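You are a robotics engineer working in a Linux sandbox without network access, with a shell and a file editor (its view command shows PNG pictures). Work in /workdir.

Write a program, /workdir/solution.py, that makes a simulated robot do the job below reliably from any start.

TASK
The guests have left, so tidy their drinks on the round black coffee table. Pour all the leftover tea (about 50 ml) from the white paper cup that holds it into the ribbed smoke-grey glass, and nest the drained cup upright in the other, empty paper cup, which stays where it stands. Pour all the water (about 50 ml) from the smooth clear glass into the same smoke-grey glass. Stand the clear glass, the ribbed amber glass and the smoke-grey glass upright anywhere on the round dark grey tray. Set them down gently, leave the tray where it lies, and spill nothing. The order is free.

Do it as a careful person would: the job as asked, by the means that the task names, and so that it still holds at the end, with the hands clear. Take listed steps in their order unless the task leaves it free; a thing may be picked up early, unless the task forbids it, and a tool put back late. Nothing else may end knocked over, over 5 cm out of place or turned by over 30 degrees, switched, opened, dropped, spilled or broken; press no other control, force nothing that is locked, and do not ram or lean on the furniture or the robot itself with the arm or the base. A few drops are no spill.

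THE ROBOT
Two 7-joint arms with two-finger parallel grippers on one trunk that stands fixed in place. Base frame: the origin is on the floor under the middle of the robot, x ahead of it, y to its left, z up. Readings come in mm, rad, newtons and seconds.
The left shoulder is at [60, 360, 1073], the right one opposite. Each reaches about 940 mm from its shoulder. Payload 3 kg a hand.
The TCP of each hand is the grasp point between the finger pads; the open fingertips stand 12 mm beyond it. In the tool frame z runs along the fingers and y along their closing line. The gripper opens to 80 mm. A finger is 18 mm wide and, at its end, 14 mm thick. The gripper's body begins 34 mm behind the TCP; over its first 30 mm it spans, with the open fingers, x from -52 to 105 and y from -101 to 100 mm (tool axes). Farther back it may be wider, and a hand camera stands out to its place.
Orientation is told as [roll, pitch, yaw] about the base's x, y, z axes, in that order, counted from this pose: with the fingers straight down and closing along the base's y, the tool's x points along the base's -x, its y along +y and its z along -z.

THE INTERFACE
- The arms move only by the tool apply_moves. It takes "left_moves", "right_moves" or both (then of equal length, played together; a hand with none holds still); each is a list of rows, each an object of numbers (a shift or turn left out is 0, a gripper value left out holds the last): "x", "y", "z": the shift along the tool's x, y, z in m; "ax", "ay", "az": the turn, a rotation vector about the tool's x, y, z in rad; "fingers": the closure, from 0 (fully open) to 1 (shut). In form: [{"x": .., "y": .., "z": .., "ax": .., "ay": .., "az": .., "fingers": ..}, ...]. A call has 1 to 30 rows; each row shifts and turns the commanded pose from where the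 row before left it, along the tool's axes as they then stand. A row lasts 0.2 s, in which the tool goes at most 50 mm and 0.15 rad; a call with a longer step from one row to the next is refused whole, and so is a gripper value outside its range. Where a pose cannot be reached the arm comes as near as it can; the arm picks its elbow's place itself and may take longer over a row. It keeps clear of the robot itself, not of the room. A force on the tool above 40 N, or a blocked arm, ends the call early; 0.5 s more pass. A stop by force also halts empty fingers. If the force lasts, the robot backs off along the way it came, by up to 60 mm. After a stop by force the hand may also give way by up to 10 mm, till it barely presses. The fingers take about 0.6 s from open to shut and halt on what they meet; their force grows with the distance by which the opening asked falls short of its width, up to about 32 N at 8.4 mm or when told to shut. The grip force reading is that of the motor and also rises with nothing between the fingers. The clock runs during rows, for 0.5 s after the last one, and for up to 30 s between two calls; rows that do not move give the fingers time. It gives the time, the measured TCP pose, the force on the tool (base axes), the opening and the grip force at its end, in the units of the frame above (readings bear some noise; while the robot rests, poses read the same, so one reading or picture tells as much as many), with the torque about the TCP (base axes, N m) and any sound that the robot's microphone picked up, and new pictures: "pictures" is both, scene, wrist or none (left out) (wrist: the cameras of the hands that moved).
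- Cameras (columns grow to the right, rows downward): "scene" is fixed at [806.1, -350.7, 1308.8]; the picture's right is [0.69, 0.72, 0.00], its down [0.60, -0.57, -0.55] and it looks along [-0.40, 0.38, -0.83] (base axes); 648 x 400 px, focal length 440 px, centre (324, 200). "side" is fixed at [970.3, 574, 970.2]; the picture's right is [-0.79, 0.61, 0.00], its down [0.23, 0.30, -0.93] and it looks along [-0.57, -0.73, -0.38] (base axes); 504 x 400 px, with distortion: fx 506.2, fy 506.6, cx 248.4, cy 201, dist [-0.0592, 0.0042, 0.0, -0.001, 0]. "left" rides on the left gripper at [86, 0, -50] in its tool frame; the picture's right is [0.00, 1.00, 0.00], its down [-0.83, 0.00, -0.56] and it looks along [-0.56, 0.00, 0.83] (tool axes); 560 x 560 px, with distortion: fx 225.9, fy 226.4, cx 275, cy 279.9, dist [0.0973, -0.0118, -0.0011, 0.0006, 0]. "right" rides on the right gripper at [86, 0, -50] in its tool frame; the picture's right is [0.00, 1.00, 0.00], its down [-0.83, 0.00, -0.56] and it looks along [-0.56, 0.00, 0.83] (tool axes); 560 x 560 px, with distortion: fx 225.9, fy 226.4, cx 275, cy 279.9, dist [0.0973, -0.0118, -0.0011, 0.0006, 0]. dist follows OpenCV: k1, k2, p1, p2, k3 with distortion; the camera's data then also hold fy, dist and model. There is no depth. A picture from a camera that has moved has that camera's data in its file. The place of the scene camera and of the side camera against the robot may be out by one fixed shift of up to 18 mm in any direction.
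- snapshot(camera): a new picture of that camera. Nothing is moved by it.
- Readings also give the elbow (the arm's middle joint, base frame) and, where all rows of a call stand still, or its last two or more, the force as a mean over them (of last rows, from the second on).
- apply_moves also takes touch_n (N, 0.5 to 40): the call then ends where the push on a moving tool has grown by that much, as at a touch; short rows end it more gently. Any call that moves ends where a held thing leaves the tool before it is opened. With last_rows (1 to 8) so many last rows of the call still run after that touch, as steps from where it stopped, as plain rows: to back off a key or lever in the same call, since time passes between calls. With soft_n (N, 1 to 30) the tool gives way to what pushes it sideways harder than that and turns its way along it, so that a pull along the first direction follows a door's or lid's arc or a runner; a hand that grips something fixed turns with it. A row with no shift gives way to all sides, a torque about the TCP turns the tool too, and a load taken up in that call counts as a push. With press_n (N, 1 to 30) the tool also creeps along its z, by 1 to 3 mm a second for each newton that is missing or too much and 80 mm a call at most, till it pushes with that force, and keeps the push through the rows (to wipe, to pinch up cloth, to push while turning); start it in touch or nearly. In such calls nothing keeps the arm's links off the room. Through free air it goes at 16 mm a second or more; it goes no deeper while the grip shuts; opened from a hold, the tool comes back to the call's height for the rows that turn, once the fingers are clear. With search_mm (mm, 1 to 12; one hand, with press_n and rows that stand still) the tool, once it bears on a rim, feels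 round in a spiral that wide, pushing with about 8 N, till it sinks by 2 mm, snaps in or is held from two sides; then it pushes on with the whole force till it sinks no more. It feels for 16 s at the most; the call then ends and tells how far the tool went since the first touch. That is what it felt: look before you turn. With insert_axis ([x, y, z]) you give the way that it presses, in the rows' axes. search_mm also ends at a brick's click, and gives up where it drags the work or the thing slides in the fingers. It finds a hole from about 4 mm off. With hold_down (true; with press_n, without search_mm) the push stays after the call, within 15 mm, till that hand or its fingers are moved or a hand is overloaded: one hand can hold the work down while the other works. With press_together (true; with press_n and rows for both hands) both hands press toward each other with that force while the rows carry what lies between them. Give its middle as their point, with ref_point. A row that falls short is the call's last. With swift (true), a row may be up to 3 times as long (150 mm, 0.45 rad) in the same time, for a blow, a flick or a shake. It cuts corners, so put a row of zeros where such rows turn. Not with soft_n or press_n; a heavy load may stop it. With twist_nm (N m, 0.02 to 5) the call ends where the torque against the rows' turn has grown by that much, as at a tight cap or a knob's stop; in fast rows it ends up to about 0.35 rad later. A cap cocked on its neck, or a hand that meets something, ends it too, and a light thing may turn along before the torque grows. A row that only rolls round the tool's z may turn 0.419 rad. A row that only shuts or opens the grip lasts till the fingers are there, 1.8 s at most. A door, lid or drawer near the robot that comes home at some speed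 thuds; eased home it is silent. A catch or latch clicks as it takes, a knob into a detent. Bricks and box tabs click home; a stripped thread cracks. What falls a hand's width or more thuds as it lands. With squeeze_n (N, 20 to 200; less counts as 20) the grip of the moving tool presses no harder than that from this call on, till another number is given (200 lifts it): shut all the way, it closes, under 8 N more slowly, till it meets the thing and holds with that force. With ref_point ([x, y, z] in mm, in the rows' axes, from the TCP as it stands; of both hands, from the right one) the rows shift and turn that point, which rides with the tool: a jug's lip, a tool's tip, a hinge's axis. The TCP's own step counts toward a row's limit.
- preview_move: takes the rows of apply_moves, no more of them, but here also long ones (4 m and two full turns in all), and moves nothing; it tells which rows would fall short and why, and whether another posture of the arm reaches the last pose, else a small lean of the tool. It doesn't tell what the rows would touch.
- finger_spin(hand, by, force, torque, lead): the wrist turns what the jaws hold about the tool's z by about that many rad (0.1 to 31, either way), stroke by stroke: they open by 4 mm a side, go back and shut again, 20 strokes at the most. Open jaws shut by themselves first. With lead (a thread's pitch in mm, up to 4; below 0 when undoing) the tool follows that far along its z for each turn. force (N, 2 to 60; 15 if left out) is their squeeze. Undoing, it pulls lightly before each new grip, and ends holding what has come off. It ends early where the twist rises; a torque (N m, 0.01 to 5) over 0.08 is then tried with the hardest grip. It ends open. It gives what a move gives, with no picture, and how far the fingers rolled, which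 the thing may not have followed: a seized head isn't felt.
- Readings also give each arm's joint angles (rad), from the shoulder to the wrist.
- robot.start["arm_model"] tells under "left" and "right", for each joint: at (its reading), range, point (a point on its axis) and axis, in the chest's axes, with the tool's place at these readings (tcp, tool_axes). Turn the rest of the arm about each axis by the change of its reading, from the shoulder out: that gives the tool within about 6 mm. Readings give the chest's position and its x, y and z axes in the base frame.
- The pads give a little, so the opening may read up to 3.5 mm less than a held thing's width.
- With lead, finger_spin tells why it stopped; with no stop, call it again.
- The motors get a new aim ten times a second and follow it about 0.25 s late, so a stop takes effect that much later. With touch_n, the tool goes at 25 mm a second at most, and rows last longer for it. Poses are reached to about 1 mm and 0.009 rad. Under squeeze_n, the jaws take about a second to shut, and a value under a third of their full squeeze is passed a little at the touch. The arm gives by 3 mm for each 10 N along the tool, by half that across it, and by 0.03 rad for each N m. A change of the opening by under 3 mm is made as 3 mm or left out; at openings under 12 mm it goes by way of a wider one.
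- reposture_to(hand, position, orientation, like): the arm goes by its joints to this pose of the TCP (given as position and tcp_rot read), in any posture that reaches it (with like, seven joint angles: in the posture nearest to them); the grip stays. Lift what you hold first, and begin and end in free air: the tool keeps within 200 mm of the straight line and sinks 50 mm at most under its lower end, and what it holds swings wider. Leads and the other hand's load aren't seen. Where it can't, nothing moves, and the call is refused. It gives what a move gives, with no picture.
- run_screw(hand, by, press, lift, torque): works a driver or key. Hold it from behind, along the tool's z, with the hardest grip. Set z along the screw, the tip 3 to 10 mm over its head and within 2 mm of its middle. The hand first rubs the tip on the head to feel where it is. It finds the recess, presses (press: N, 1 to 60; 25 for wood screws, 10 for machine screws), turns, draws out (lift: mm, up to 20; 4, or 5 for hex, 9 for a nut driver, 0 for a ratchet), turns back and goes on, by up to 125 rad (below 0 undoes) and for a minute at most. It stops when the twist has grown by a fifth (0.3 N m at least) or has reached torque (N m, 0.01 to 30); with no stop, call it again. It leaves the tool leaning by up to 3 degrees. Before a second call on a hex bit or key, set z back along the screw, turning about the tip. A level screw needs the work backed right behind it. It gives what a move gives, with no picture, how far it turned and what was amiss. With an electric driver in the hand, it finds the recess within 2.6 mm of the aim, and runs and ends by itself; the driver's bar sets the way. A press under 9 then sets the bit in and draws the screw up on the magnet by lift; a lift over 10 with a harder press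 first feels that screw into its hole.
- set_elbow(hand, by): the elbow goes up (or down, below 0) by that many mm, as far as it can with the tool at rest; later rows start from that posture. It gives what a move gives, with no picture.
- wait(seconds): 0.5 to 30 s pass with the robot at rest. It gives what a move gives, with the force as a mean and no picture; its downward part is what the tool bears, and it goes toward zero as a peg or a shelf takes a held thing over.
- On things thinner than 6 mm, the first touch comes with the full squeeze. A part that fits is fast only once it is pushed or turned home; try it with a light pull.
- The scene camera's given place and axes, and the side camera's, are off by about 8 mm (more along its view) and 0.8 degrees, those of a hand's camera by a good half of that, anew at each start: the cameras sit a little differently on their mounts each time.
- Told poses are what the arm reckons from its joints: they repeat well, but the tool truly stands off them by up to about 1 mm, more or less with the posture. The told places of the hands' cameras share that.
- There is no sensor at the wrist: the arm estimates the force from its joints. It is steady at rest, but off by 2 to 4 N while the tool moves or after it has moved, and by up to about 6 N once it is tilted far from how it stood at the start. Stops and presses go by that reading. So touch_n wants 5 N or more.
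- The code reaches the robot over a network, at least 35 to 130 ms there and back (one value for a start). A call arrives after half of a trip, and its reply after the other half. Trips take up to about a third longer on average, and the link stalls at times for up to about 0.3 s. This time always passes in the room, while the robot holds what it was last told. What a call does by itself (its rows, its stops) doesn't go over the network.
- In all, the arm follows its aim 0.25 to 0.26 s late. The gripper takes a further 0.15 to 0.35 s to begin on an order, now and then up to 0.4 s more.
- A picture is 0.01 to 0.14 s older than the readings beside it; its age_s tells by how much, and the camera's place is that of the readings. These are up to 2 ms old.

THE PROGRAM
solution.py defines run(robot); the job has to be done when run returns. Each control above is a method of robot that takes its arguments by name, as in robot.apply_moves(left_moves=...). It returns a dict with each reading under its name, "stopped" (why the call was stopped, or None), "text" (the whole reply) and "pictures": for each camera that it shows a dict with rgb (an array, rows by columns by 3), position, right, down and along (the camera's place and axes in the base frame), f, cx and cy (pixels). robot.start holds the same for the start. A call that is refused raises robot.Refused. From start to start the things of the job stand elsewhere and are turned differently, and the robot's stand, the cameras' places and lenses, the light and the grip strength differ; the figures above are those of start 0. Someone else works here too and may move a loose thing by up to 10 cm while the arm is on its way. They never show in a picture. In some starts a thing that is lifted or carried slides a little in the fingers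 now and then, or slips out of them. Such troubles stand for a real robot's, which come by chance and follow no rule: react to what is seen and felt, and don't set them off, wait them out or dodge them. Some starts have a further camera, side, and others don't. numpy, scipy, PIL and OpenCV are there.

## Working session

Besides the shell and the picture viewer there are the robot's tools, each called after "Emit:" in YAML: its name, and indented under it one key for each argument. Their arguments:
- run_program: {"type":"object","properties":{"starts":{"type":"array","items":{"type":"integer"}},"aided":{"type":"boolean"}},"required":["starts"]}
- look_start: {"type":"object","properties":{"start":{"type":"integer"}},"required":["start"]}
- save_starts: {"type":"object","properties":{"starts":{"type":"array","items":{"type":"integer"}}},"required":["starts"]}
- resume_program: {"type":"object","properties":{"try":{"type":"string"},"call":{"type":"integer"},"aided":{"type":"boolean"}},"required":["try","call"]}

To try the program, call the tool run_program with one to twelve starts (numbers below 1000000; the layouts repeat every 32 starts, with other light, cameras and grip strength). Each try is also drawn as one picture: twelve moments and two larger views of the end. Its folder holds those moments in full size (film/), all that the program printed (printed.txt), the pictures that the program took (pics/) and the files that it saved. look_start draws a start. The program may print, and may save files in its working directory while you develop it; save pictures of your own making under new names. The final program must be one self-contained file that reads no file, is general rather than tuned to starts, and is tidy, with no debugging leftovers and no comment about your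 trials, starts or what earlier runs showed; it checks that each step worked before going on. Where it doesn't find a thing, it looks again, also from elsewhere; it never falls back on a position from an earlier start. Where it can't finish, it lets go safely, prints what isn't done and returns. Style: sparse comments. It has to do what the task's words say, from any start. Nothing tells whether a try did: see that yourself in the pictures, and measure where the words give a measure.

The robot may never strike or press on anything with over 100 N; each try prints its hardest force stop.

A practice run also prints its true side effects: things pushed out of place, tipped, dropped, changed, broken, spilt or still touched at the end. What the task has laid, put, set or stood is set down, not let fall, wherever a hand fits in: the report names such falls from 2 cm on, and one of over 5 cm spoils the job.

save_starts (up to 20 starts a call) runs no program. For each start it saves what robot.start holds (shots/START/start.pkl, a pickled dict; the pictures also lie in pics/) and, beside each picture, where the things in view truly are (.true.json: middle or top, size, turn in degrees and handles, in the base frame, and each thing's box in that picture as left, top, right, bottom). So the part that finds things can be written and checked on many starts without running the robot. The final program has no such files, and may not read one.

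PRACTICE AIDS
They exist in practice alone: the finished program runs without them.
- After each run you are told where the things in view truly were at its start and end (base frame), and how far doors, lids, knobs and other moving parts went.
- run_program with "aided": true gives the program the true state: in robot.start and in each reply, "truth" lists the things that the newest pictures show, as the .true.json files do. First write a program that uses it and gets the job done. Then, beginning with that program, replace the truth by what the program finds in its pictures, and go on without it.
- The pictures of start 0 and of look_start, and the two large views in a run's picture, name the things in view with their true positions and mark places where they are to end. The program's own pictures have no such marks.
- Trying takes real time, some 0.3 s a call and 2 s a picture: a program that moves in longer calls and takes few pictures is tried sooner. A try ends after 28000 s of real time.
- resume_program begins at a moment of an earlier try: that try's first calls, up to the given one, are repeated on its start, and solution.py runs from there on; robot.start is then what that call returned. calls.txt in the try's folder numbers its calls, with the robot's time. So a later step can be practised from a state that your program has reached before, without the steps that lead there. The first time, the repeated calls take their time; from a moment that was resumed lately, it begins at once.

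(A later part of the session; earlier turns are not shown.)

View /workdir/dev/m.png

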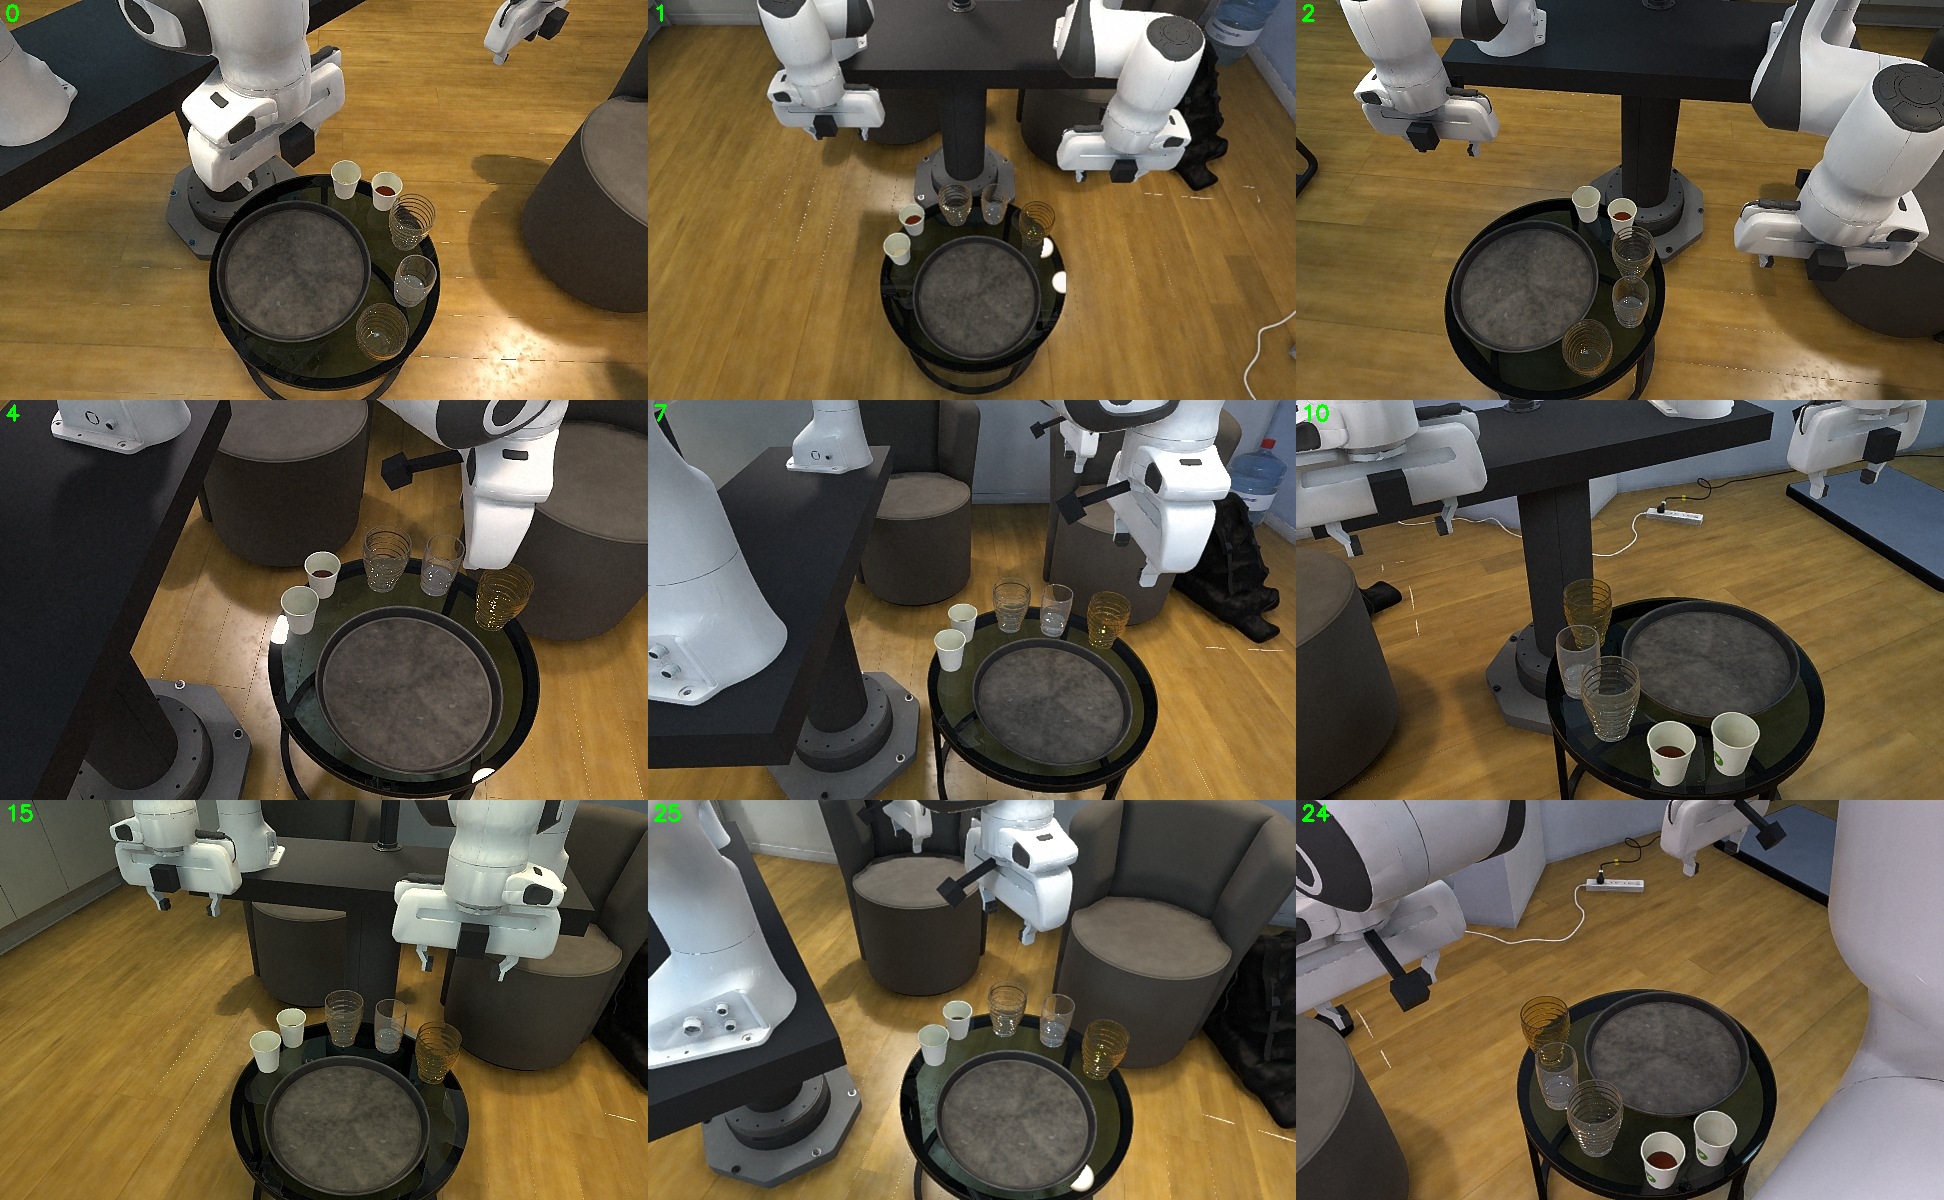

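```bash
cd /workdir; cat > dev/base.py <<'E'
import numpy as np, pickle, time, os, sys
from scipy.spatial.transform import Rotation as Rot
R0=np.diag([-1.,1,-1])
def rot(v): return Rot.from_rotvec(v).as_matrix()
def pose(r,h): return np.array(r[h+'_position'],float), Rot.from_euler('xyz',r[h+'_tcp_rot']).as_matrix()@R0
def rows_to(p,R,p1,R1,step=30,turn=0.12,f=None):
    w=Rot.from_matrix(R.T@R1).as_rotvec(); n=int(max(1,np.ceil(np.linalg.norm(p1-p)/step),np.ceil(np.linalg.norm(w)/turn)))
    out=[]
    for i in range(n):
        d=(R@rot(w*i/n)).T@(p1-p)/n/1000
        r=dict(zip(('x','y','z','ax','ay','az'),map(float,[*d,*(w/n)])))
        if f is not None: r['fingers']=f
        out.append(r)
    return out
def toolR(az,lean,roll=0):
    return rot([0,0,az])@rot([0,-lean,0])@R0@rot([0,0,roll])
class Bot:
    def __init__(s,robot): s.r=robot; s.last=robot.start; s.log=[]
    def go(s,h,p1,R1,step=30,turn=0.12,f=None,**k):
        p,R=pose(s.last,h); rows=rows_to(p,R,np.array(p1,float),R1,step,turn,f)
        while rows:
            kk=dict(k)
            if len(rows)>30: kk.pop('pictures',None)
            s.last=s.r.apply_moves(**{h+'_moves':rows[:30]},**kk); rows=rows[30:]
            s.log.append(s.last)
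            if s.last['stopped']: print('STOPPED',s.last['stopped']); break
        return s.last
    def grip(s,h,w,n=4,**k):
        s.last=s.r.apply_moves(**{h+'_moves':[{'fingers':1-w/80}]*n},**k); s.log.append(s.last); return s.last
    def snap(s,c):
        r=s.r.snapshot(camera=c); s.log.append(r); return r
    def save(s,n='log.pkl'): pickle.dump(s.log,open(n,'wb'))
E
cat > dev/e1.py <<'E'
def run(robot):
    print(os.getcwd(), os.listdir('.'), os.path.exists('/workdir/dev'), os.cpu_count())
    print([a for a in dir(robot) if not a.startswith('_')])
    print(robot.start['truth'])
    b=Bot(robot)
    p,R=pose(b.last,'left')
    r=robot.preview_move(left_moves=rows_to(p,R,np.array([900,0,500.]),R,step=100)); print({k:v for k,v in r.items()})
    r=robot.preview_move(left_moves=rows_to(p,R,np.array([500,200,700.]),R,step=100)); print({k:v for k,v in r.items()})
    r=b.go('right',[450,-350,850],R0); print(r['text'])
    r=b.go('left',[520,100,700],toolR(-0.5,0),pictures='both'); print(r['text']); print(r.keys())
    r=b.go('left',[520,100,680],toolR(-0.5,-0.5),pictures='wrist'); print(r['text'])
    r=b.go('left',[620,60,640],toolR(-0.5,0),pictures='wrist'); print(r['text'])
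    r=b.go('left',[600,60,600],toolR(-0.5,0.5),pictures='wrist'); print(r['text'])
    r=b.snap('side'); print(r['text'], r.keys())
    r=b.go('right',[560,-200,600],toolR(0.9,0.6),pictures='both'); print(r['text'])
    b.save()
E
cat dev/base.py dev/e1.py > solution.py
```

```text
(no output)
```

Emit:
run_program:
  starts: [0]
  aided: true

```text
start 0: the program ran to its end; ended at 13 s after 9 calls; force stops 0; side effects: none; picture: runs/003_start0/film.png
truly, at the start (base frame, mm): used paper cup middle [503.0, 144.0, 464.0], turned 135.0 degrees; used smoked glass middle [604.0, 106.0, 486.0], turned -127.0 degrees; used paper cup middle [416.0, 99.0, 464.0], turned 135.0 degrees; used clear glass middle [695.0, 11.0, 484.0], turned 135.0 degrees; round tray middle [488.0, -125.0, 437.0], turned 135.0 degrees; used amber glass middle [724.0, -116.0, 486.0], turned 135.0 degrees
truly, at the end (base frame, mm): used paper cup middle [503.0, 144.0, 464.0], turned 135.0 degrees; used smoked glass middle [604.0, 106.0, 486.0], turned -127.0 degrees; used paper cup middle [416.0, 99.0, 464.0], turned 135.0 degrees; used clear glass middle [695.0, 11.0, 484.0], turned 135.0 degrees; round tray middle [488.0, -125.0, 437.0], turned 135.0 degrees; used amber glass middle [724.0, -116.0, 486.0], turned 135.0 degrees; round coffee table middle [528.0, -72.0, 212.0], turned 135.0 degrees
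t axes: [[1.0, 0.0, 0.0], [0.0, 1.0, -0.0001], [0.0, 0.0001, 1.0]]
time: 8.5
left_position: [620.9, 59.9, 640.2]
left_tcp_rot: [0.002, 0.004, -0.499]
left_contact_force: [-0.5, -1.1, 1.0]
left_ft_torque: [0.07, 0.08, -0.12]
left_gripper_width: 80.0
left_grasp_force: 0.0
left_joint angles: [0.415, 1.04, 0.072, 1.674, -0.15, 0.436, 0.087]
left_elbow: [345.0, 227.9, 1162.0]
right_position: [450.2, -350.0, 849.7]
right_tcp_rot: [0.0, 0.0, 0.0]
right_contact_force: [0.1, -0.7, -1.6]
right_ft_torque: [0.01, 0.08, 0.01]
right_gripper_width: 80.0
right_grasp_force: 0.1
right_joint angles: [0.319, 0.024, -0.29, 2.759, 0.019, 0.36, 0.012]
right_elbow: [150.0, -355.1, 1387.0]
left joints allow a turn about the tool's z of: [4.189, -2.618]
chest position: [-0.1, 0.1, 1073.0]
chest axes: [[1.0, 0.0, 0.0001], [0.0, 1.0, 0.0], [-0.0001, 0.0, 1.0]]
time: 10.2
left_position: [600.1, 60.5, 599.4]
left_tcp_rot: [-0.005, -0.503, -0.498]
left_contact_force: [3.5, 0.4, 2.7]
left_ft_torque: [0.02, 0.53, -0.15]
left_gripper_width: 80.0
left_grasp_force: 0.1
left_joint angles: [0.553, 1.192, -0.075, 1.859, -0.129, -0.415, 0.176]
left_elbow: [338.9, 194.9, 1113.1]
right_position: [450.3, -350.0, 849.7]
right_tcp_rot: [0.0, 0.0, 0.0]
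right_contact_force: [-1.2, -1.0, -0.2]
right_ft_torque: [-0.14, -0.17, 0.07]
right_gripper_width: 80.0
right_grasp_force: 0.0
right_joint angles: [0.319, 0.024, -0.29, 2.759, 0.019, 0.36, 0.012]
right_elbow: [150.0, -355.1, 1387.0]
left joints allow a turn about the tool's z of: [4.887, -3.316]
chest position: [0.1, 0.2, 1073.0]
chest axes: [[1.0, 0.0, 0.0], [0.0, 1.0, -0.0001], [0.0, 0.0001, 1.0]]
taken dict_keys(['stopped', 'text', 'taken', 'truth', 'pictures'])
time: 13.3
left_position: [599.7, 60.0, 599.3]
left_tcp_rot: [-0.004, -0.503, -0.499]
left_contact_force: [0.8, 0.6, 2.0]
left_ft_torque: [-0.06, 0.2, -0.05]
left_gripper_width: 80.0
left_grasp_force: 0.1
left_joint angles: [0.555, 1.194, -0.075, 1.859, -0.127, -0.414, 0.176]
left_elbow: [338.9, 194.9, 1113.1]
right_position: [559.3, -199.6, 600.3]
right_tcp_rot: [-0.003, -0.599, 0.901]
right_contact_force: [0.5, -1.8, -1.2]
right_ft_torque: [0.26, -0.15, 0.25]
right_gripper_width: 80.0
right_grasp_force: 0.0
right_joint angles: [-0.426, 1.29, 0.534, 2.15, -0.099, -0.487, -1.131]
right_elbow: [372.1, -455.0, 1092.1]
right joints allow a turn about the tool's z of: [4.189, -3.316]
chest position: [-0.1, 0.1, 1073.0]
chest axes: [[1.0, -0.0001, 0.0001], [0.0001, 1.0, 0.0], [-0.0001, 0.0, 1.0]]
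```

```bash
cd /workdir; ls -R runs/003_start0 | head -60; cat runs/003_start0/calls.txt | cut -c1-200; head -c 4500 runs/003_start0/printed.txt
```

```text
runs/003_start0:
calls.txt
film
film.png
log.pkl
pics
printed.txt
solution.py

runs/003_start0/film:
00_0s.png
01_0s.png
02_5s.png
03_5s.png
04_5s.png
05_10s.png
06_10s.png
07_13s.png
08_13s.png
09_13s.png
10_13s.png
11_13s.png

runs/003_start0/pics:
000_left.json
000_left.png
000_right.json
000_right.png
000_scene.json
000_scene.png
000_side.json
000_side.png
004_left.json
004_left.png
004_scene.json
004_scene.png
005_left.json
005_left.png
006_left.json
006_left.png
007_left.json
007_left.png
009_side.json
009_side.png
010_right.json
010_right.png
010_scene.json
010_scene.png
1 0.2 s preview_move
2 0.3 s preview_move
3 2.5 s apply_moves
4 5.1 s apply_moves
5 6.8 s apply_moves
6 8.5 s apply_moves
7 10.2 s apply_moves
8 10.4 s snapshot
9 13.3 s apply_moves
/workdir/runs/003_start0 ['.link', 'solution.py', 'printed.txt', 'pics'] True 2
['Refused', 'start']
[{'name': 'used paper cup', 'centre': [503.0, 144.0, 464.0], 'size': [66.0, 65.0, 78.0], 'yaw': 135.0, 'tilt': 0, 'foot_top_z': [425.0, 503.0]}, {'name': 'used smoked glass', 'centre': [604.0, 106.0, 486.0], 'size': [92.0, 90.0, 122.0], 'yaw': -127.0, 'tilt': 0, 'foot_top_z': [425.0, 547.0]}, {'name': 'used paper cup', 'centre': [416.0, 99.0, 464.0], 'size': [66.0, 65.0, 78.0], 'yaw': 135.0, 'tilt': 0, 'foot_top_z': [425.0, 503.0]}, {'name': 'used clear glass', 'centre': [695.0, 11.0, 484.0], 'size': [74.0, 72.0, 118.0], 'yaw': 135.0, 'tilt': 0, 'foot_top_z': [425.0, 543.0]}, {'name': 'round tray', 'centre': [488.0, -125.0, 437.0], 'size': [330.0, 330.0, 24.0], 'yaw': 135.0, 'tilt': 0, 'foot_top_z': [425.0, 449.0]}, {'name': 'used amber glass', 'centre': [724.0, -116.0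, 486.0], 'size': [92.0, 90.0, 122.0], 'yaw': 135.0, 'tilt': 0, 'foot_top_z': [425.0, 547.0]}]
{'stopped': None, 'text': 'left hand would fall short: row 4, 5, 6 (row 4: the arm is stretched; short by 15.0 mm and 0.0 rad; no clear posture reaches the last pose from here)', 'left hand would fall short': 'row 4, 5, 6 (row 4: the arm is stretched; short by 15.0 mm and 0.0 rad; no clear posture reaches the last pose from here)', 'truth': [{'name': 'used paper cup', 'centre': [503.0, 144.0, 464.0], 'size': [66.0, 65.0, 78.0], 'yaw': 135.0, 'tilt': 0, 'foot_top_z': [425.0, 503.0]}, {'name': 'used smoked glass', 'centre': [604.0, 106.0, 486.0], 'size': [92.0, 90.0, 122.0], 'yaw': -127.0, 'tilt': 0, 'foot_top_z': [425.0, 547.0]}, {'name': 'used paper cup', 'centre': [416.0, 99.0, 464.0], 'size': [66.0, 65.0, 78.0], 'yaw': 135.0, 'tilt': 0, 'foot_top_z': [425.0, 503.0]}, {'name': 'used clear glass', 'centre': [695.0, 11.0, 484.0], 'size': [74.0, 72.0, 118.0], 'yaw': 135.0, 'tilt': 0, 'foot_top_z': [425.0, 543.0]}, {'name': 'round tray', 'centre': [488.0, -125.0, 437.0], 'size': [330.0, 330.0, 24.0], 'yaw': 135.0, 'tilt': 0, 'foot_top_z': [425.0, 449.0]}, {'name': 'used amber glass', 'centre': [724.0, -116.0, 486.0], 'size': [92.0, 90.0, 122.0], 'yaw': 135.0, 'tilt': 0, 'foot_top_z': [425.0, 547.0]}], 'pictures': {}}
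{'stopped': None, 'text': 'every row is in reach', 'every row is in reach': '', 'truth': [{'name': 'used paper cup', 'centre': [503.0, 144.0, 464.0], 'size': [66.0, 65.0, 78.0], 'yaw': 135.0, 'tilt': 0, 'foot_top_z': [425.0, 503.0]}, {'name': 'used smoked glass', 'centre': [604.0, 106.0, 486.0], 'size': [92.0, 90.0, 122.0], 'yaw': -127.0, 'tilt': 0, 'foot_top_z': [425.0, 547.0]}, {'name': 'used paper cup', 'centre': [416.0, 99.0, 464.0], 'size': [66.0, 65.0, 78.0], 'yaw': 135.0, 'tilt': 0, 'foot_top_z': [425.0, 503.0]}, {'name': 'used clear glass', 'centre': [695.0, 11.0, 484.0], 'size': [74.0, 72.0, 118.0], 'yaw': 135.0, 'tilt': 0, 'foot_top_z': [425.0, 543.0]}, {'name': 'round tray', 'centre': [488.0, -125.0, 437.0], 'size': [330.0, 330.0, 24.0], 'yaw': 135.0, 'tilt': 0, 'foot_top_z': [425.0, 449.0]}, {'name': 'used amber glass', 'centre': [724.0, -116.0, 486.0], 'size': [92.0, 90.0, 122.0], 'yaw': 135.0, 'tilt': 0, 'foot_top_z': [425.0, 547.0]}], 'pictures': {}}
time: 2.5
left_position: [578.6, 341.9, 816.6]
left_tcp_rot: [0.0, 0.0, 0.002]
left_contact_force: [-0.8, 0.3, 1.5]
left_ft_torque: [-0.08, -0.09, -0.04]
left_gripper_width: 80.0
left_grasp_force: 0.2
left_joint angles: [0.044, 0.377, -0.007, 2.327, 0.005, 0.438, 0.031]
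left_elbow: [253.0, 352.0, 1335.9]
right_position: [450.3, -349.7, 850.0]
right_tcp_rot: [0.002, -0.002, 0.002]
right_contact_force: [1.1, -1.3, -0.6]
right_ft_torque: [0.13, 0.08, 0.07]
right_gripper_width: 80.0
right_grasp_force: 0.1
right_joint angles: [0.319, 0.024, -0.288, 2.759, 0.024, 0.358, 0.007]
right_elbow: [150.0, -355.1, 1387.0]
right joints allow a turn about the tool's z of: [1.92, -3.665]
chest position: [0.1, 0.3, 1073.0]
chest axes: [[1.0, 0.0, -0.0001], [0.0, 1.0, -0.0002], [0.0001, 0.0002, 1.0]]
time: 5.1
left_position: [519.6, 100.2, 699.8]
left_tcp_rot: [0.002, 0.0, -0.501]
left_contact_force: [0.9, 0.7, 0.8]
left_ft_torque: [-0.07, 0.16, -0.2]
left_gripper_width: 80.0
left_grasp_force: 0.1
left_joint angles: [0.431, 0.709, 0.059, 2.19, -0.164, 0.246, 0.136]
left_elbow: [301.9, 243.0, 1259.0]
right_position: [450.5, -349.9, 849.7]
right_tcp_rot: [0.0, 0.0, 0.0]
right_contact_force: [0.2, -0.9, 0.0]
right_ft_torque: [0.01, -0.02, -0.05]
right_gripper_width: 80.0
right_grasp_force: 0.1
right_joint angles:
```

```bash
cd /workdir; cat > dev/tile.py <<'E'
import sys, cv2, numpy as np
cols=int(sys.argv[1]); sc=float(sys.argv[2]); ims=[]
for f in sys.argv[3:]:
    box=None
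    if '@' in f: f,b=f.split('@'); box=list(map(int,b.split(',')))
    im=cv2.imread(f)
    if box: im=im[box[1]:box[3],box[0]:box[2]]
    im=cv2.resize(im,None,fx=sc,fy=sc,interpolation=cv2.INTER_CUBIC if sc>1 else cv2.INTER_AREA)
    cv2.putText(im,f.split('/')[-1][:-4],(4,14),0,0.45,(0,255,0),1); ims.append(im)
H=max(i.shape[0] for i in ims);W=max(i.shape[1] for i in ims); rows=(len(ims)+cols-1)//cols
o=np.zeros((H*rows,W*cols,3),np.uint8)
for k,im in enumerate(ims): o[k//cols*H:k//cols*H+im.shape[0],k%cols*W:k%cols*W+im.shape[1]]=im
cv2.imwrite('/workdir/dev/m.png',o)
E
P=runs/003_start0/pics; python3 dev/tile.py 3 1 $P/004_left.png $P/005_left.png $P/006_left.png $P/007_left.png $P/010_right.png $P/009_side.png
```

```text
(no output)
```

View /workdir/dev/m.png

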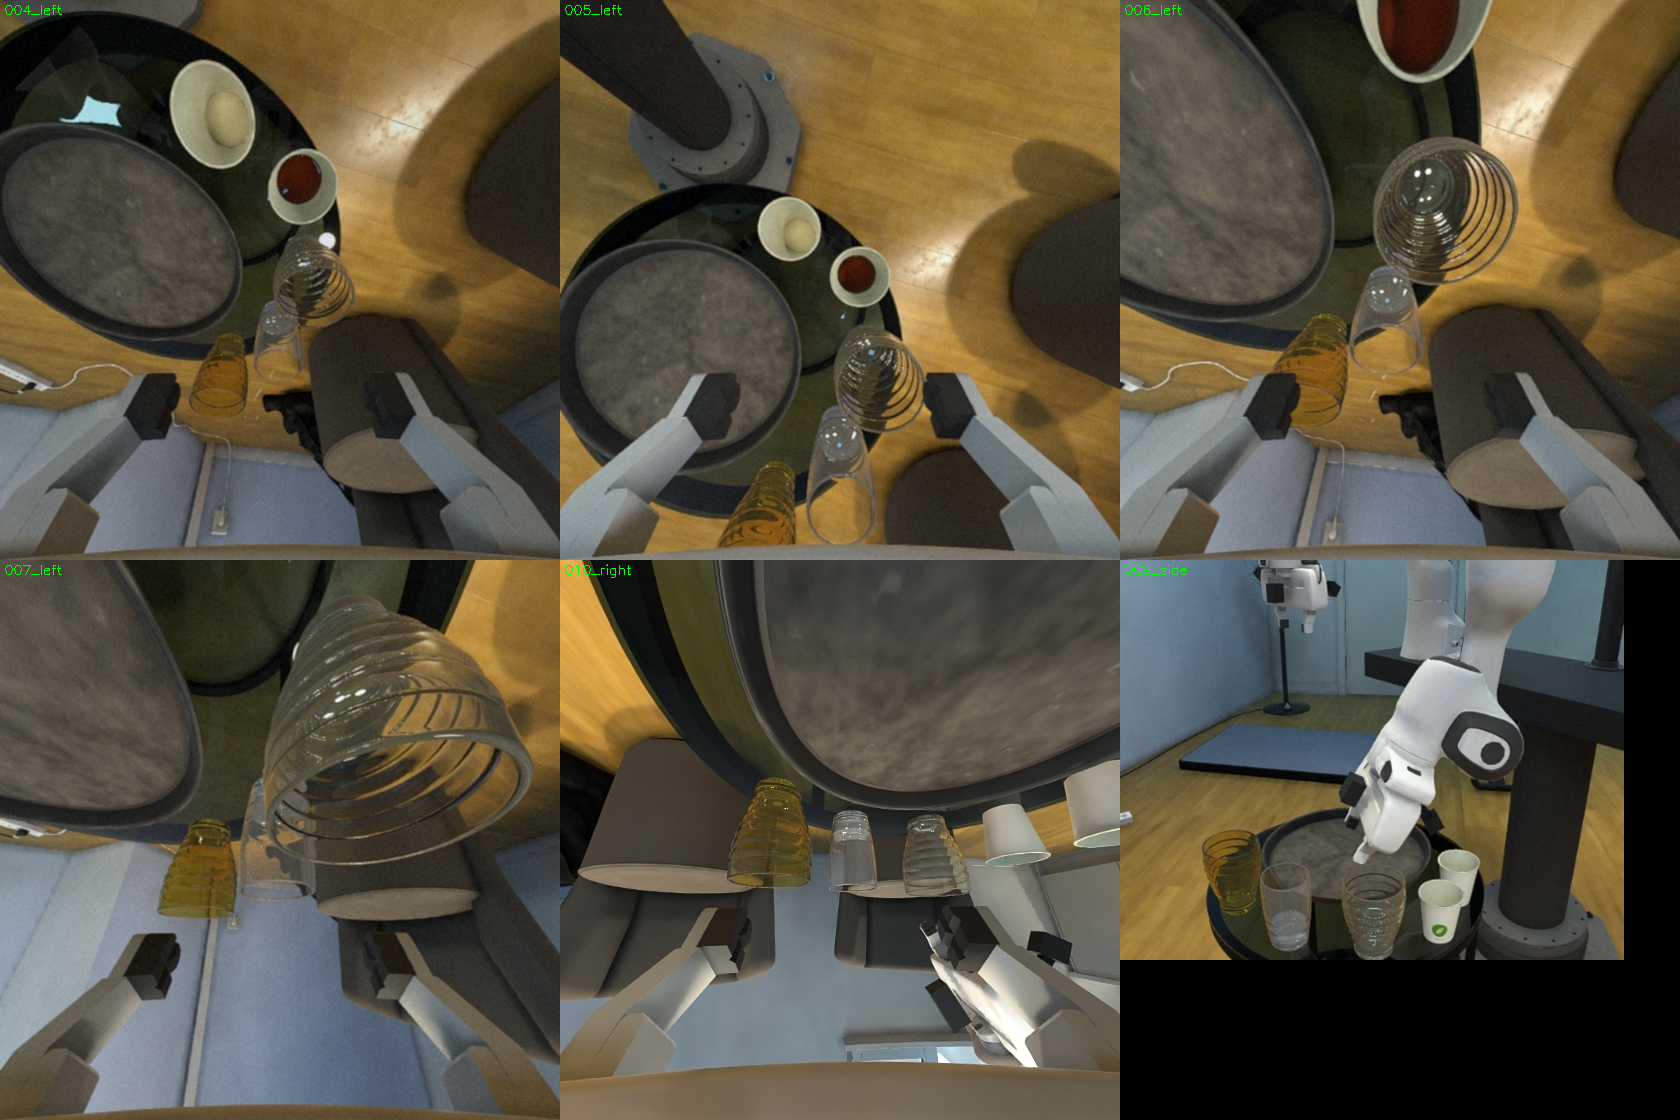

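```bash
cd /workdir; cat > dev/camlib.py <<'E'
import numpy as np, cv2, pickle
def project(c,P):
    d=np.asarray(P,float)-c['position']; z=d@c['along']; x=d@c['right']/z; y=d@c['down']/z
    if 'dist' in c:
        k1,k2,p1,p2,k3=c['dist']; r2=x*x+y*y; s=1+r2*(k1+r2*(k2+r2*k3))
        x,y=x*s+2*p1*x*y+p2*(r2+2*x*x), y*s+p1*(r2+2*y*y)+2*p2*x*y
    return np.stack([c['cx']+c['f']*x, c['cy']+c.get('fy',c['f'])*y],-1)
def elev(c,xy,z0,half=60,h0=-10,h1=135,s=5):
    # picture resampled on the upright plane through an axis
    d=np.r_[xy,0]-c['position']; d[2]=0; d/=np.linalg.norm(d); u=np.array([d[1],-d[0],0])
    X,Z=np.meshgrid(np.arange(-half*s,half*s)/s,np.arange(h1*s,h0*s,-1)/s)
    P=np.r_[xy,z0]+X[...,None]*u+Z[...,None]*np.array([0,0,1.])
    uv=project(c,P).astype(np.float32)
    im=cv2.remap(c['rgb'],uv[...,0]-.5,uv[...,1]-.5,cv2.INTER_CUBIC)[:,:,::-1].copy()
    for x in range(-half,half,10):
        for z in range(0,h1,10): cv2.circle(im,((x+half)*s,(h1-z)*s),1,(0,0,255) if x==0 or z%50==0 else (0,255,0),-1)
    return im
E
python3 - <<'E'
import sys; sys.path.insert(0,'dev')
from camlib import *
L=pickle.load(open('runs/003_start0/log.pkl','rb'))
c=L[-1]['pictures']['right']; print(c['position'])
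ims=[elev(c,xy,425,s=4) for xy in ([724,-116],[695,11],[604,106],[503,144])]
cv2.imwrite('dev/m.png',np.hstack(ims))
E
```

```text
[ 498.7 -276.8  593.6]
```

View /workdir/dev/m.png

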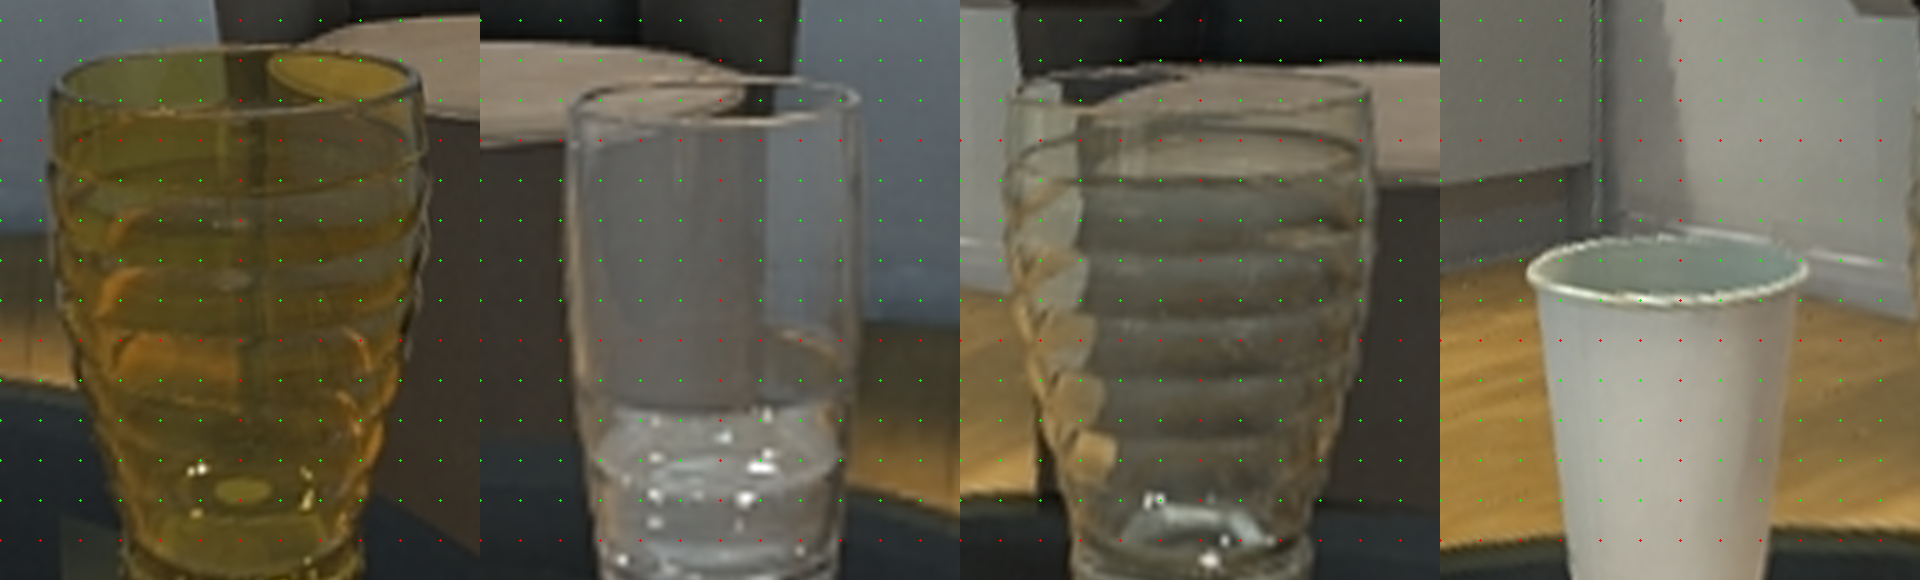

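```bash
cd /workdir; cat > dev/kin0.py <<'E'
import numpy as np
from scipy.spatial.transform import Rotation as Rot
class Arm:
    def __init__(s,start,h):
        m=start['arm_model'][h]; A=np.array(start['chest axes']).T; c=np.array(start['chest position'])
        s.at=np.array(m['at']); s.lo,s.hi=np.array(m['range']).T
        s.pt=np.array(m['point'])@A.T+c; s.ax=np.array(m['axis'])@A.T; s.ax/=np.linalg.norm(s.ax,axis=1)[:,None]
        s.tcp=A@m['tcp']+c; s.R=Rot.from_matrix(A@np.array(m['tool_axes']).T).as_matrix()
    def fk(s,q):
        R=np.eye(3); t=np.zeros(3); P=[];X=[]
        for i in range(7):
            P.append(R@s.pt[i]+t); X.append(R@s.ax[i])
            r=Rot.from_rotvec(s.ax[i]*(q[i]-s.at[i])).as_matrix()
            t=t+R@(s.pt[i]-r@s.pt[i]); R=R@r
        p=R@s.tcp+t; P=np.array(P);X=np.array(X)
        return p,R@s.R,np.vstack([np.cross(X,p-P).T/1000,X.T]),P
    def ik(s,q,p1,R1,n=20):
        q=np.array(q,float)
        for i in range(n):
            p,R,J,_=s.fk(q); e=np.r_[(p1-p)/1000,Rot.from_matrix(R1@R.T).as_rotvec()]
            if np.linalg.norm(e)<1e-5: break
            q=np.clip(q+J.T@np.linalg.solve(J@J.T+1e-5*np.eye(6),e),s.lo,s.hi)
        return q
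    def follow(s,q,p1,R1,n=30):
        p,R,_,_=s.fk(q); w=Rot.from_matrix(R1@R.T).as_rotvec()
        for i in range(1,n+1): q=s.ik(q,p+(p1-p)*i/n,Rot.from_rotvec(w*i/n).as_matrix()@R)
        return q
E
python3 - <<'E'
import sys; sys.path.insert(0,'dev')
from base import *; from kin0 import *
np.set_printoptions(precision=3,suppress=True)
st=pickle.load(open('shots/0/start.pkl','rb')); L=[st]+[r for r in pickle.load(open('runs/003_start0/log.pkl','rb')) if 'time' in r]
for a,b in zip(L,L[1:]):
    for h in('left','right'):
        qa=np.array(a[h+'_joint angles']); qb=np.array(b[h+'_joint angles'])
        if abs(qa-qb).max()>.02:
            A=Arm(st,h); print(h,qb,A.follow(qa,*pose(b,h))-qb, A.fk(qb)[0]-pose(b,h)[0])
E
```

```text
right [ 0.319  0.024 -0.288  2.759  0.024  0.358  0.007] [ 0.017 -0.001 -0.018  0.     0.001  0.    -0.002] [-0.028  0.188 -0.301]
left [ 0.431  0.709  0.059  2.19  -0.164  0.246  0.136] [ 0.001 -0.001 -0.     0.001 -0.001  0.001 -0.   ] [ 0.442  0.175 -0.049]
left [ 0.41   0.902  0.106  1.758 -0.101  0.988  0.073] [ 0.002  0.001 -0.001 -0.     0.002  0.001 -0.001] [0.745 0.397 0.509]
left [ 0.415  1.04   0.072  1.674 -0.15   0.436  0.087] [ 0.001  0.001 -0.002 -0.002  0.001  0.002  0.001] [-0.375 -0.339  0.249]
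left [ 0.553  1.192 -0.075  1.859 -0.129 -0.415  0.176] [-0.003  0.002  0.003 -0.002  0.003  0.    -0.006] [0.012 0.186 0.536]
right [-0.426  1.29   0.534  2.15  -0.099 -0.487 -1.131] [-0.008  0.005  0.01   0.001  0.017  0.001 -0.022] [ 0.347 -0.239  0.17 ]
```

```bash
cd /workdir; cat > dev/t2.py <<'E'
import sys; sys.path.insert(0,'dev')
from base import *; from kin0 import *
np.set_printoptions(precision=2,suppress=True)
st=pickle.load(open('shots/0/start.pkl','rb')); A=Arm(st,'left')
g=np.radians(30)
def pour_pose(lip,psi,t,r,d):
    u=np.array([np.cos(psi),np.sin(psi),0]); ax=np.cross([0,0,1],u); T=rot(ax*t)
    return np.array(lip)+T@(-r*u+[0,0,-d]),T@toolR(psi,g)
for psi in (-2.9,-2.6,-2.3,-2.0,0.3,0.6,0.84,1.2,1.5):
    q=A.follow(np.array(st['left_joint angles']),np.array([503,144,600.]),toolR(-1.3,g))
    out=[];m=9
    for t in np.radians([0,25,50,75,90,105]):
        p,R=pour_pose([520,-50,575],psi,t,33,8); q=A.follow(q,p,R,10); out.append(np.linalg.norm(A.fk(q)[0]-p)); m=min(m,(q-A.lo).min(),(A.hi-q).min())
    print(psi,np.array(out),round(m,2),q,A.fk(q)[3][[3,5]].round().tolist())
E
python3 dev/t2.py
```

```text
-2.9 [0. 0. 0. 0. 0. 0.] 0.04 [ 0.85  1.27  0.15  1.6  -1.94  1.33 -0.31] [[265.0, 106.0, 1088.0], [340.0, -67.0, 743.0]]
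-2.6 [0. 0. 0. 0. 0. 0.] 0.09 [ 0.96  1.35  0.08  1.39 -1.54  1.38 -0.41] [[241.0, 89.0, 1060.0], [348.0, -113.0, 740.0]]
-2.3 [0.01 0.   0.   0.   0.   0.  ] 0.15 [ 1.03  1.5   0.02  1.07 -1.19  1.52 -0.54] [[225.0, 85.0, 1013.0], [365.0, -155.0, 735.0]]
-2.0 [  0.     0.     0.     0.     0.   212.21] 0.0 [ 1.04  1.73 -0.04  0.1  -0.97  1.94 -0.88] [[213.0, 103.0, 942.0], [410.0, -236.0, 923.0]]
0.3 [  0.     0.     0.     0.   165.47 614.12] 0.0 [ 2.86 -1.73 -2.86  0.1  -2.86 -0.58  2.08] [[354.0, 421.0, 945.0], [728.0, 540.0, 924.0]]
0.6 [  0.    0.    0.    0.    0.  232.8] 0.0 [ 0.36  1.73 -0.24  0.1   1.31  1.93  0.99] [[347.0, 272.0, 944.0], [710.0, 124.0, 924.0]]
0.84 [0. 0. 0. 0. 0. 0.] 0.0 [-0.08  1.7   0.76  1.13  0.26  1.21  0.83] [[369.0, 328.0, 974.0], [595.0, 131.0, 720.0]]
1.2 [1000.61  821.31  436.49    0.      0.      0.  ] 0.0 [-2.07 -1.59  2.37  1.48  2.32  1.85  0.55] [[260.0, 111.0, 1007.0], [543.0, 136.0, 735.0]]
1.5 [29.01  0.    0.    0.    0.    0.  ] 0.0 [ 0.85  1.32 -0.39  1.66  2.22  1.5   0.38] [[298.0, 136.0, 1078.0], [500.0, 132.0, 741.0]]
```

```bash
cd /workdir; cat > dev/e2.py <<'E'
def run(robot):
    b=Bot(robot); h='left'; g=np.radians(30); Z=np.array([0,0,1.])
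    def rep(tag,names=None):
        r=b.last; print(tag,r['time'],r[h+'_position'],r[h+'_tcp_rot'],'F',r[h+'_contact_force'],r[h+'_ft_torque'],'w',r[h+'_gripper_width'],r[h+'_grasp_force'],r['stopped'],[k for k in r if 'sound' in k or 'hear' in k])
        print('      ',[(t['name'][5:10],t['centre'],t['tilt']) for t in r['truth'] if names and names in t['name']])
    def path(poses,step=20,turn=.08,**k):
        p,R=pose(b.last,h); rows=[]
        for p1,R1 in poses: rows+=rows_to(p,R,p1,R1,step,turn); p,R=p1,R1
        while rows:
            kk=dict(k)
            if len(rows)>30: kk.pop('pictures',None)
            b.last=robot.apply_moves(left_moves=rows[:30],**kk); rows=rows[30:]; b.log.append(b.last)
            if b.last['stopped']: print('STOP',b.last['stopped']); break
    def pour_pose(lip,psi,t,r,d):
        u=np.array([np.cos(psi),np.sin(psi),0]); T=rot(np.cross(Z,u)*t)
        return np.array(lip)+T@(-r*u+[0,0,-d]),T@toolR(psi,g)
    b.go('right',[420,-420,850],R0)
    R=toolR(-0.5,0); y=R[:,1]; p=np.array([604,106,547-16.])+44*y
    b.go(h,p+60*Z,R,f=0.55); b.go(h,p,R,step=15,pictures='wrist'); rep('at','smoked')
    b.grip(h,0,1); rep('shut','smoked'); b.grip(h,0,4,pictures='wrist'); rep('shut','smoked')
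    b.go(h,p+40*Z,R,step=10); b.grip(h,0,4,pictures='wrist'); rep('lifted','smoked')
    q=np.array([520,-50,547-16+7.])+44*y
    b.go(h,q+33*Z,R,step=15); b.go(h,q+8*Z,R,step=8); rep('over','smoked')
    b.go(h,q-8*Z,R,step=2,touch_n=6); rep('down','smoked')
    b.grip(h,30,4,pictures='wrist'); rep('open','smoked')
    b.go(h,q+70*Z,R,step=15,pictures='both'); rep('away','smoked')
    R=toolR(-1.3,g); p=np.array([503,144,503-8.])
    b.go(h,[503,144,640],R,f=0.02); b.go(h,p+60*Z,R,pictures='wrist'); b.go(h,p,R,step=10,pictures='wrist'); rep('at','cup')
    for w in (70,66,63,60):
        b.grip(h,w,4); rep('grip %d'%w,'cup')
    b.snap(h); b.snap('side')
    b.go(h,p+100*Z,R,step=10,pictures='wrist'); rep('lift','cup')
    psi=-2.6; u=np.array([np.cos(psi),np.sin(psi),0]); lip=np.array([520,-50,575])-15*u
    path([(np.array([503,144,660.]),toolR(-2,g)),pour_pose(lip+60*Z,psi,0,33,8)]); rep('above','cup')
    path([pour_pose(lip+30*Z,psi,np.radians(25),33,8),pour_pose(lip+5*Z,psi,np.radians(50),33,8)],pictures='both'); rep('50','cup')
    for t in (60,70,80,90,100):
        path([pour_pose(lip,psi,np.radians(a),33,8) for a in (t-5,t)],turn=.03); b.grip(h,60,5,pictures='both'); rep(str(t),'cup')
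    print(b.last['text'])
    path([pour_pose(lip,psi,np.radians(a),33,8) for a in (90,80,70,60)]+[pour_pose(lip+30*Z,psi,np.radians(25),33,8),pour_pose(lip+60*Z,psi,0,33,8)],pictures='both'); rep('back','cup')
    R=toolR(-1.3,g); p=np.array([416,99,503-8.+8])
    path([(p+150*Z,R),(p+90*Z,R)],pictures='both'); rep('over','cup')
    b.go(h,p+35*Z,R,step=8); rep('in','cup')
    b.go(h,p,R,step=2,touch_n=5,pictures='both'); rep('touch','cup')
    b.grip(h,78,4); rep('open','cup')
    b.go(h,p+120*Z,R,step=15,pictures='both'); rep('away','cup')
    b.save()
E
cat dev/base.py dev/e2.py > solution.py
```

```text
(no output)
```

Emit:
run_program:
  starts: [0]
  aided: true

```text
start 0: the program ran to its end; ended at 84 s after 40 calls; force stops 0; side effects: paper cup tipped; spilled 46 ml or g; something was spilt; picture: runs/004_start0/film.png
truly, at the start (base frame, mm): used paper cup middle [503.0, 144.0, 464.0], turned 135.0 degrees; used smoked glass middle [604.0, 106.0, 486.0], turned -127.0 degrees; used paper cup middle [416.0, 99.0, 464.0], turned 135.0 degrees; used clear glass middle [695.0, 11.0, 484.0], turned 135.0 degrees; round tray middle [488.0, -125.0, 437.0], turned 135.0 degrees; used amber glass middle [724.0, -116.0, 486.0], turned 135.0 degrees
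truly, at the end (base frame, mm): used paper cup middle [587.0, -8.0, 476.0], turned 83.0 degrees; used smoked glass middle [517.0, -52.0, 490.0], turned -126.0 degrees; used paper cup middle [416.0, 99.0, 464.0], turned 135.0 degrees; used clear glass middle [695.0, 11.0, 484.0], turned 135.0 degrees; round tray middle [488.0, -125.0, 437.0], turned 135.0 degrees; used amber glass middle [724.0, -116.0, 486.0], turned 135.0 degrees; round coffee table middle [528.0, -72.0, 212.0], turned 135.0 degrees
 [0.008, 1.217, -2.594] F [3.0, -0.3, 0.6] [-0.16, 0.31, 0.2] w 59.8 0.0 None []
       [('paper', [587.0, -8.0, 476.0], 76), ('paper', [416.0, 99.0, 464.0], 0)]
time: 64.0
left_position: [534.4, -40.6, 608.5]
left_tcp_rot: [0.008, 1.217, -2.594]
left_contact_force: [3.0, -0.3, 0.6]
left_mean force: [3.05, -0.34, 0.64]
left_ft_torque: [-0.16, 0.31, 0.2]
left_gripper_width: 59.8
left_grasp_force: 0.0
left_joint angles: [0.871, 1.309, 0.12, 1.438, -1.592, 1.302, -0.421]
left_elbow: [263.1, 104.1, 1075.9]
right_position: [421.1, -420.1, 850.2]
right_tcp_rot: [0.0, 0.0, 0.0]
right_contact_force: [-0.6, -0.5, -1.0]
right_mean force: [-0.48, -0.54, -0.97]
right_ft_torque: [-0.11, -0.05, 0.11]
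right_gripper_width: 80.0
right_grasp_force: 0.1
right_joint angles: [0.216, -0.037, -0.391, 2.834, -0.042, 0.34, -0.134]
right_elbow: [130.0, -377.1, 1392.0]
left joints allow a turn about the tool's z of: [3.142, -2.443]
chest position: [-0.0, 0.1, 1073.0]
chest axes: [[1.0, 0.0, 0.0], [0.0, 1.0, 0.0], [0.0, 0.0, 1.0]]
back 69.8 [561.1, -25.3, 627.4] [0.003, -0.52, -2.602] F [0.5, -2.3, -1.6] [0.04, 0.04, -0.18] w 59.8 0.0 None []
       [('paper', [587.0, -8.0, 476.0], 76), ('paper', [416.0, 99.0, 464.0], 0)]
over 74.5 [414.9, 98.8, 593.2] [0.0, -0.522, -1.3] F [-0.2, -2.1, 2.3] [0.26, 0.21, 0.06] w 59.8 0.0 None []
       [('paper', [587.0, -8.0, 476.0], 76), ('paper', [416.0, 99.0, 464.0], 0)]
in 76.5 [416.9, 99.1, 538.6] [0.002, -0.522, -1.3] F [2.4, -1.7, 0.3] [0.1, 0.27, -0.24] w 59.8 0.1 None []
       [('paper', [587.0, -8.0, 476.0], 76), ('paper', [416.0, 99.0, 464.0], 0)]
STOPPED stopped in row 12 (left hand): the force on the tool changed by as much as was asked; the commanded pose now lies on the row's line, as far along as the tool got
touch 79.6 [416.2, 98.9, 518.5] [0.002, -0.522, -1.299] F [0.0, -2.2, 0.6] [0.11, 0.13, -0.01] w 59.8 0.0 stopped in row 12 (left hand): the force on the tool changed by as much as was asked; the commanded pose now lies on the row's line, as far along as the tool got []
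       [('paper', [587.0, -8.0, 476.0], 76), ('paper', [416.0, 99.0, 464.0], 0)]
open 81.4 [416.2, 98.9, 518.6] [0.002, -0.522, -1.3] F [0.1, -2.3, 0.6] [0.1, 0.14, -0.03] w 77.7 0.0 None []
       [('paper', [587.0, -8.0, 476.0], 76), ('paper', [416.0, 99.0, 464.0], 0)]
away 83.5 [416.2, 99.0, 622.4] [0.002, -0.522, -1.299] F [0.4, -2.1, -1.0] [0.1, 0.08, -0.02] w 77.7 0.1 None []
       [('paper', [587.0, -8.0, 476.0], 76), ('paper', [416.0, 99.0, 464.0], 0)]
```

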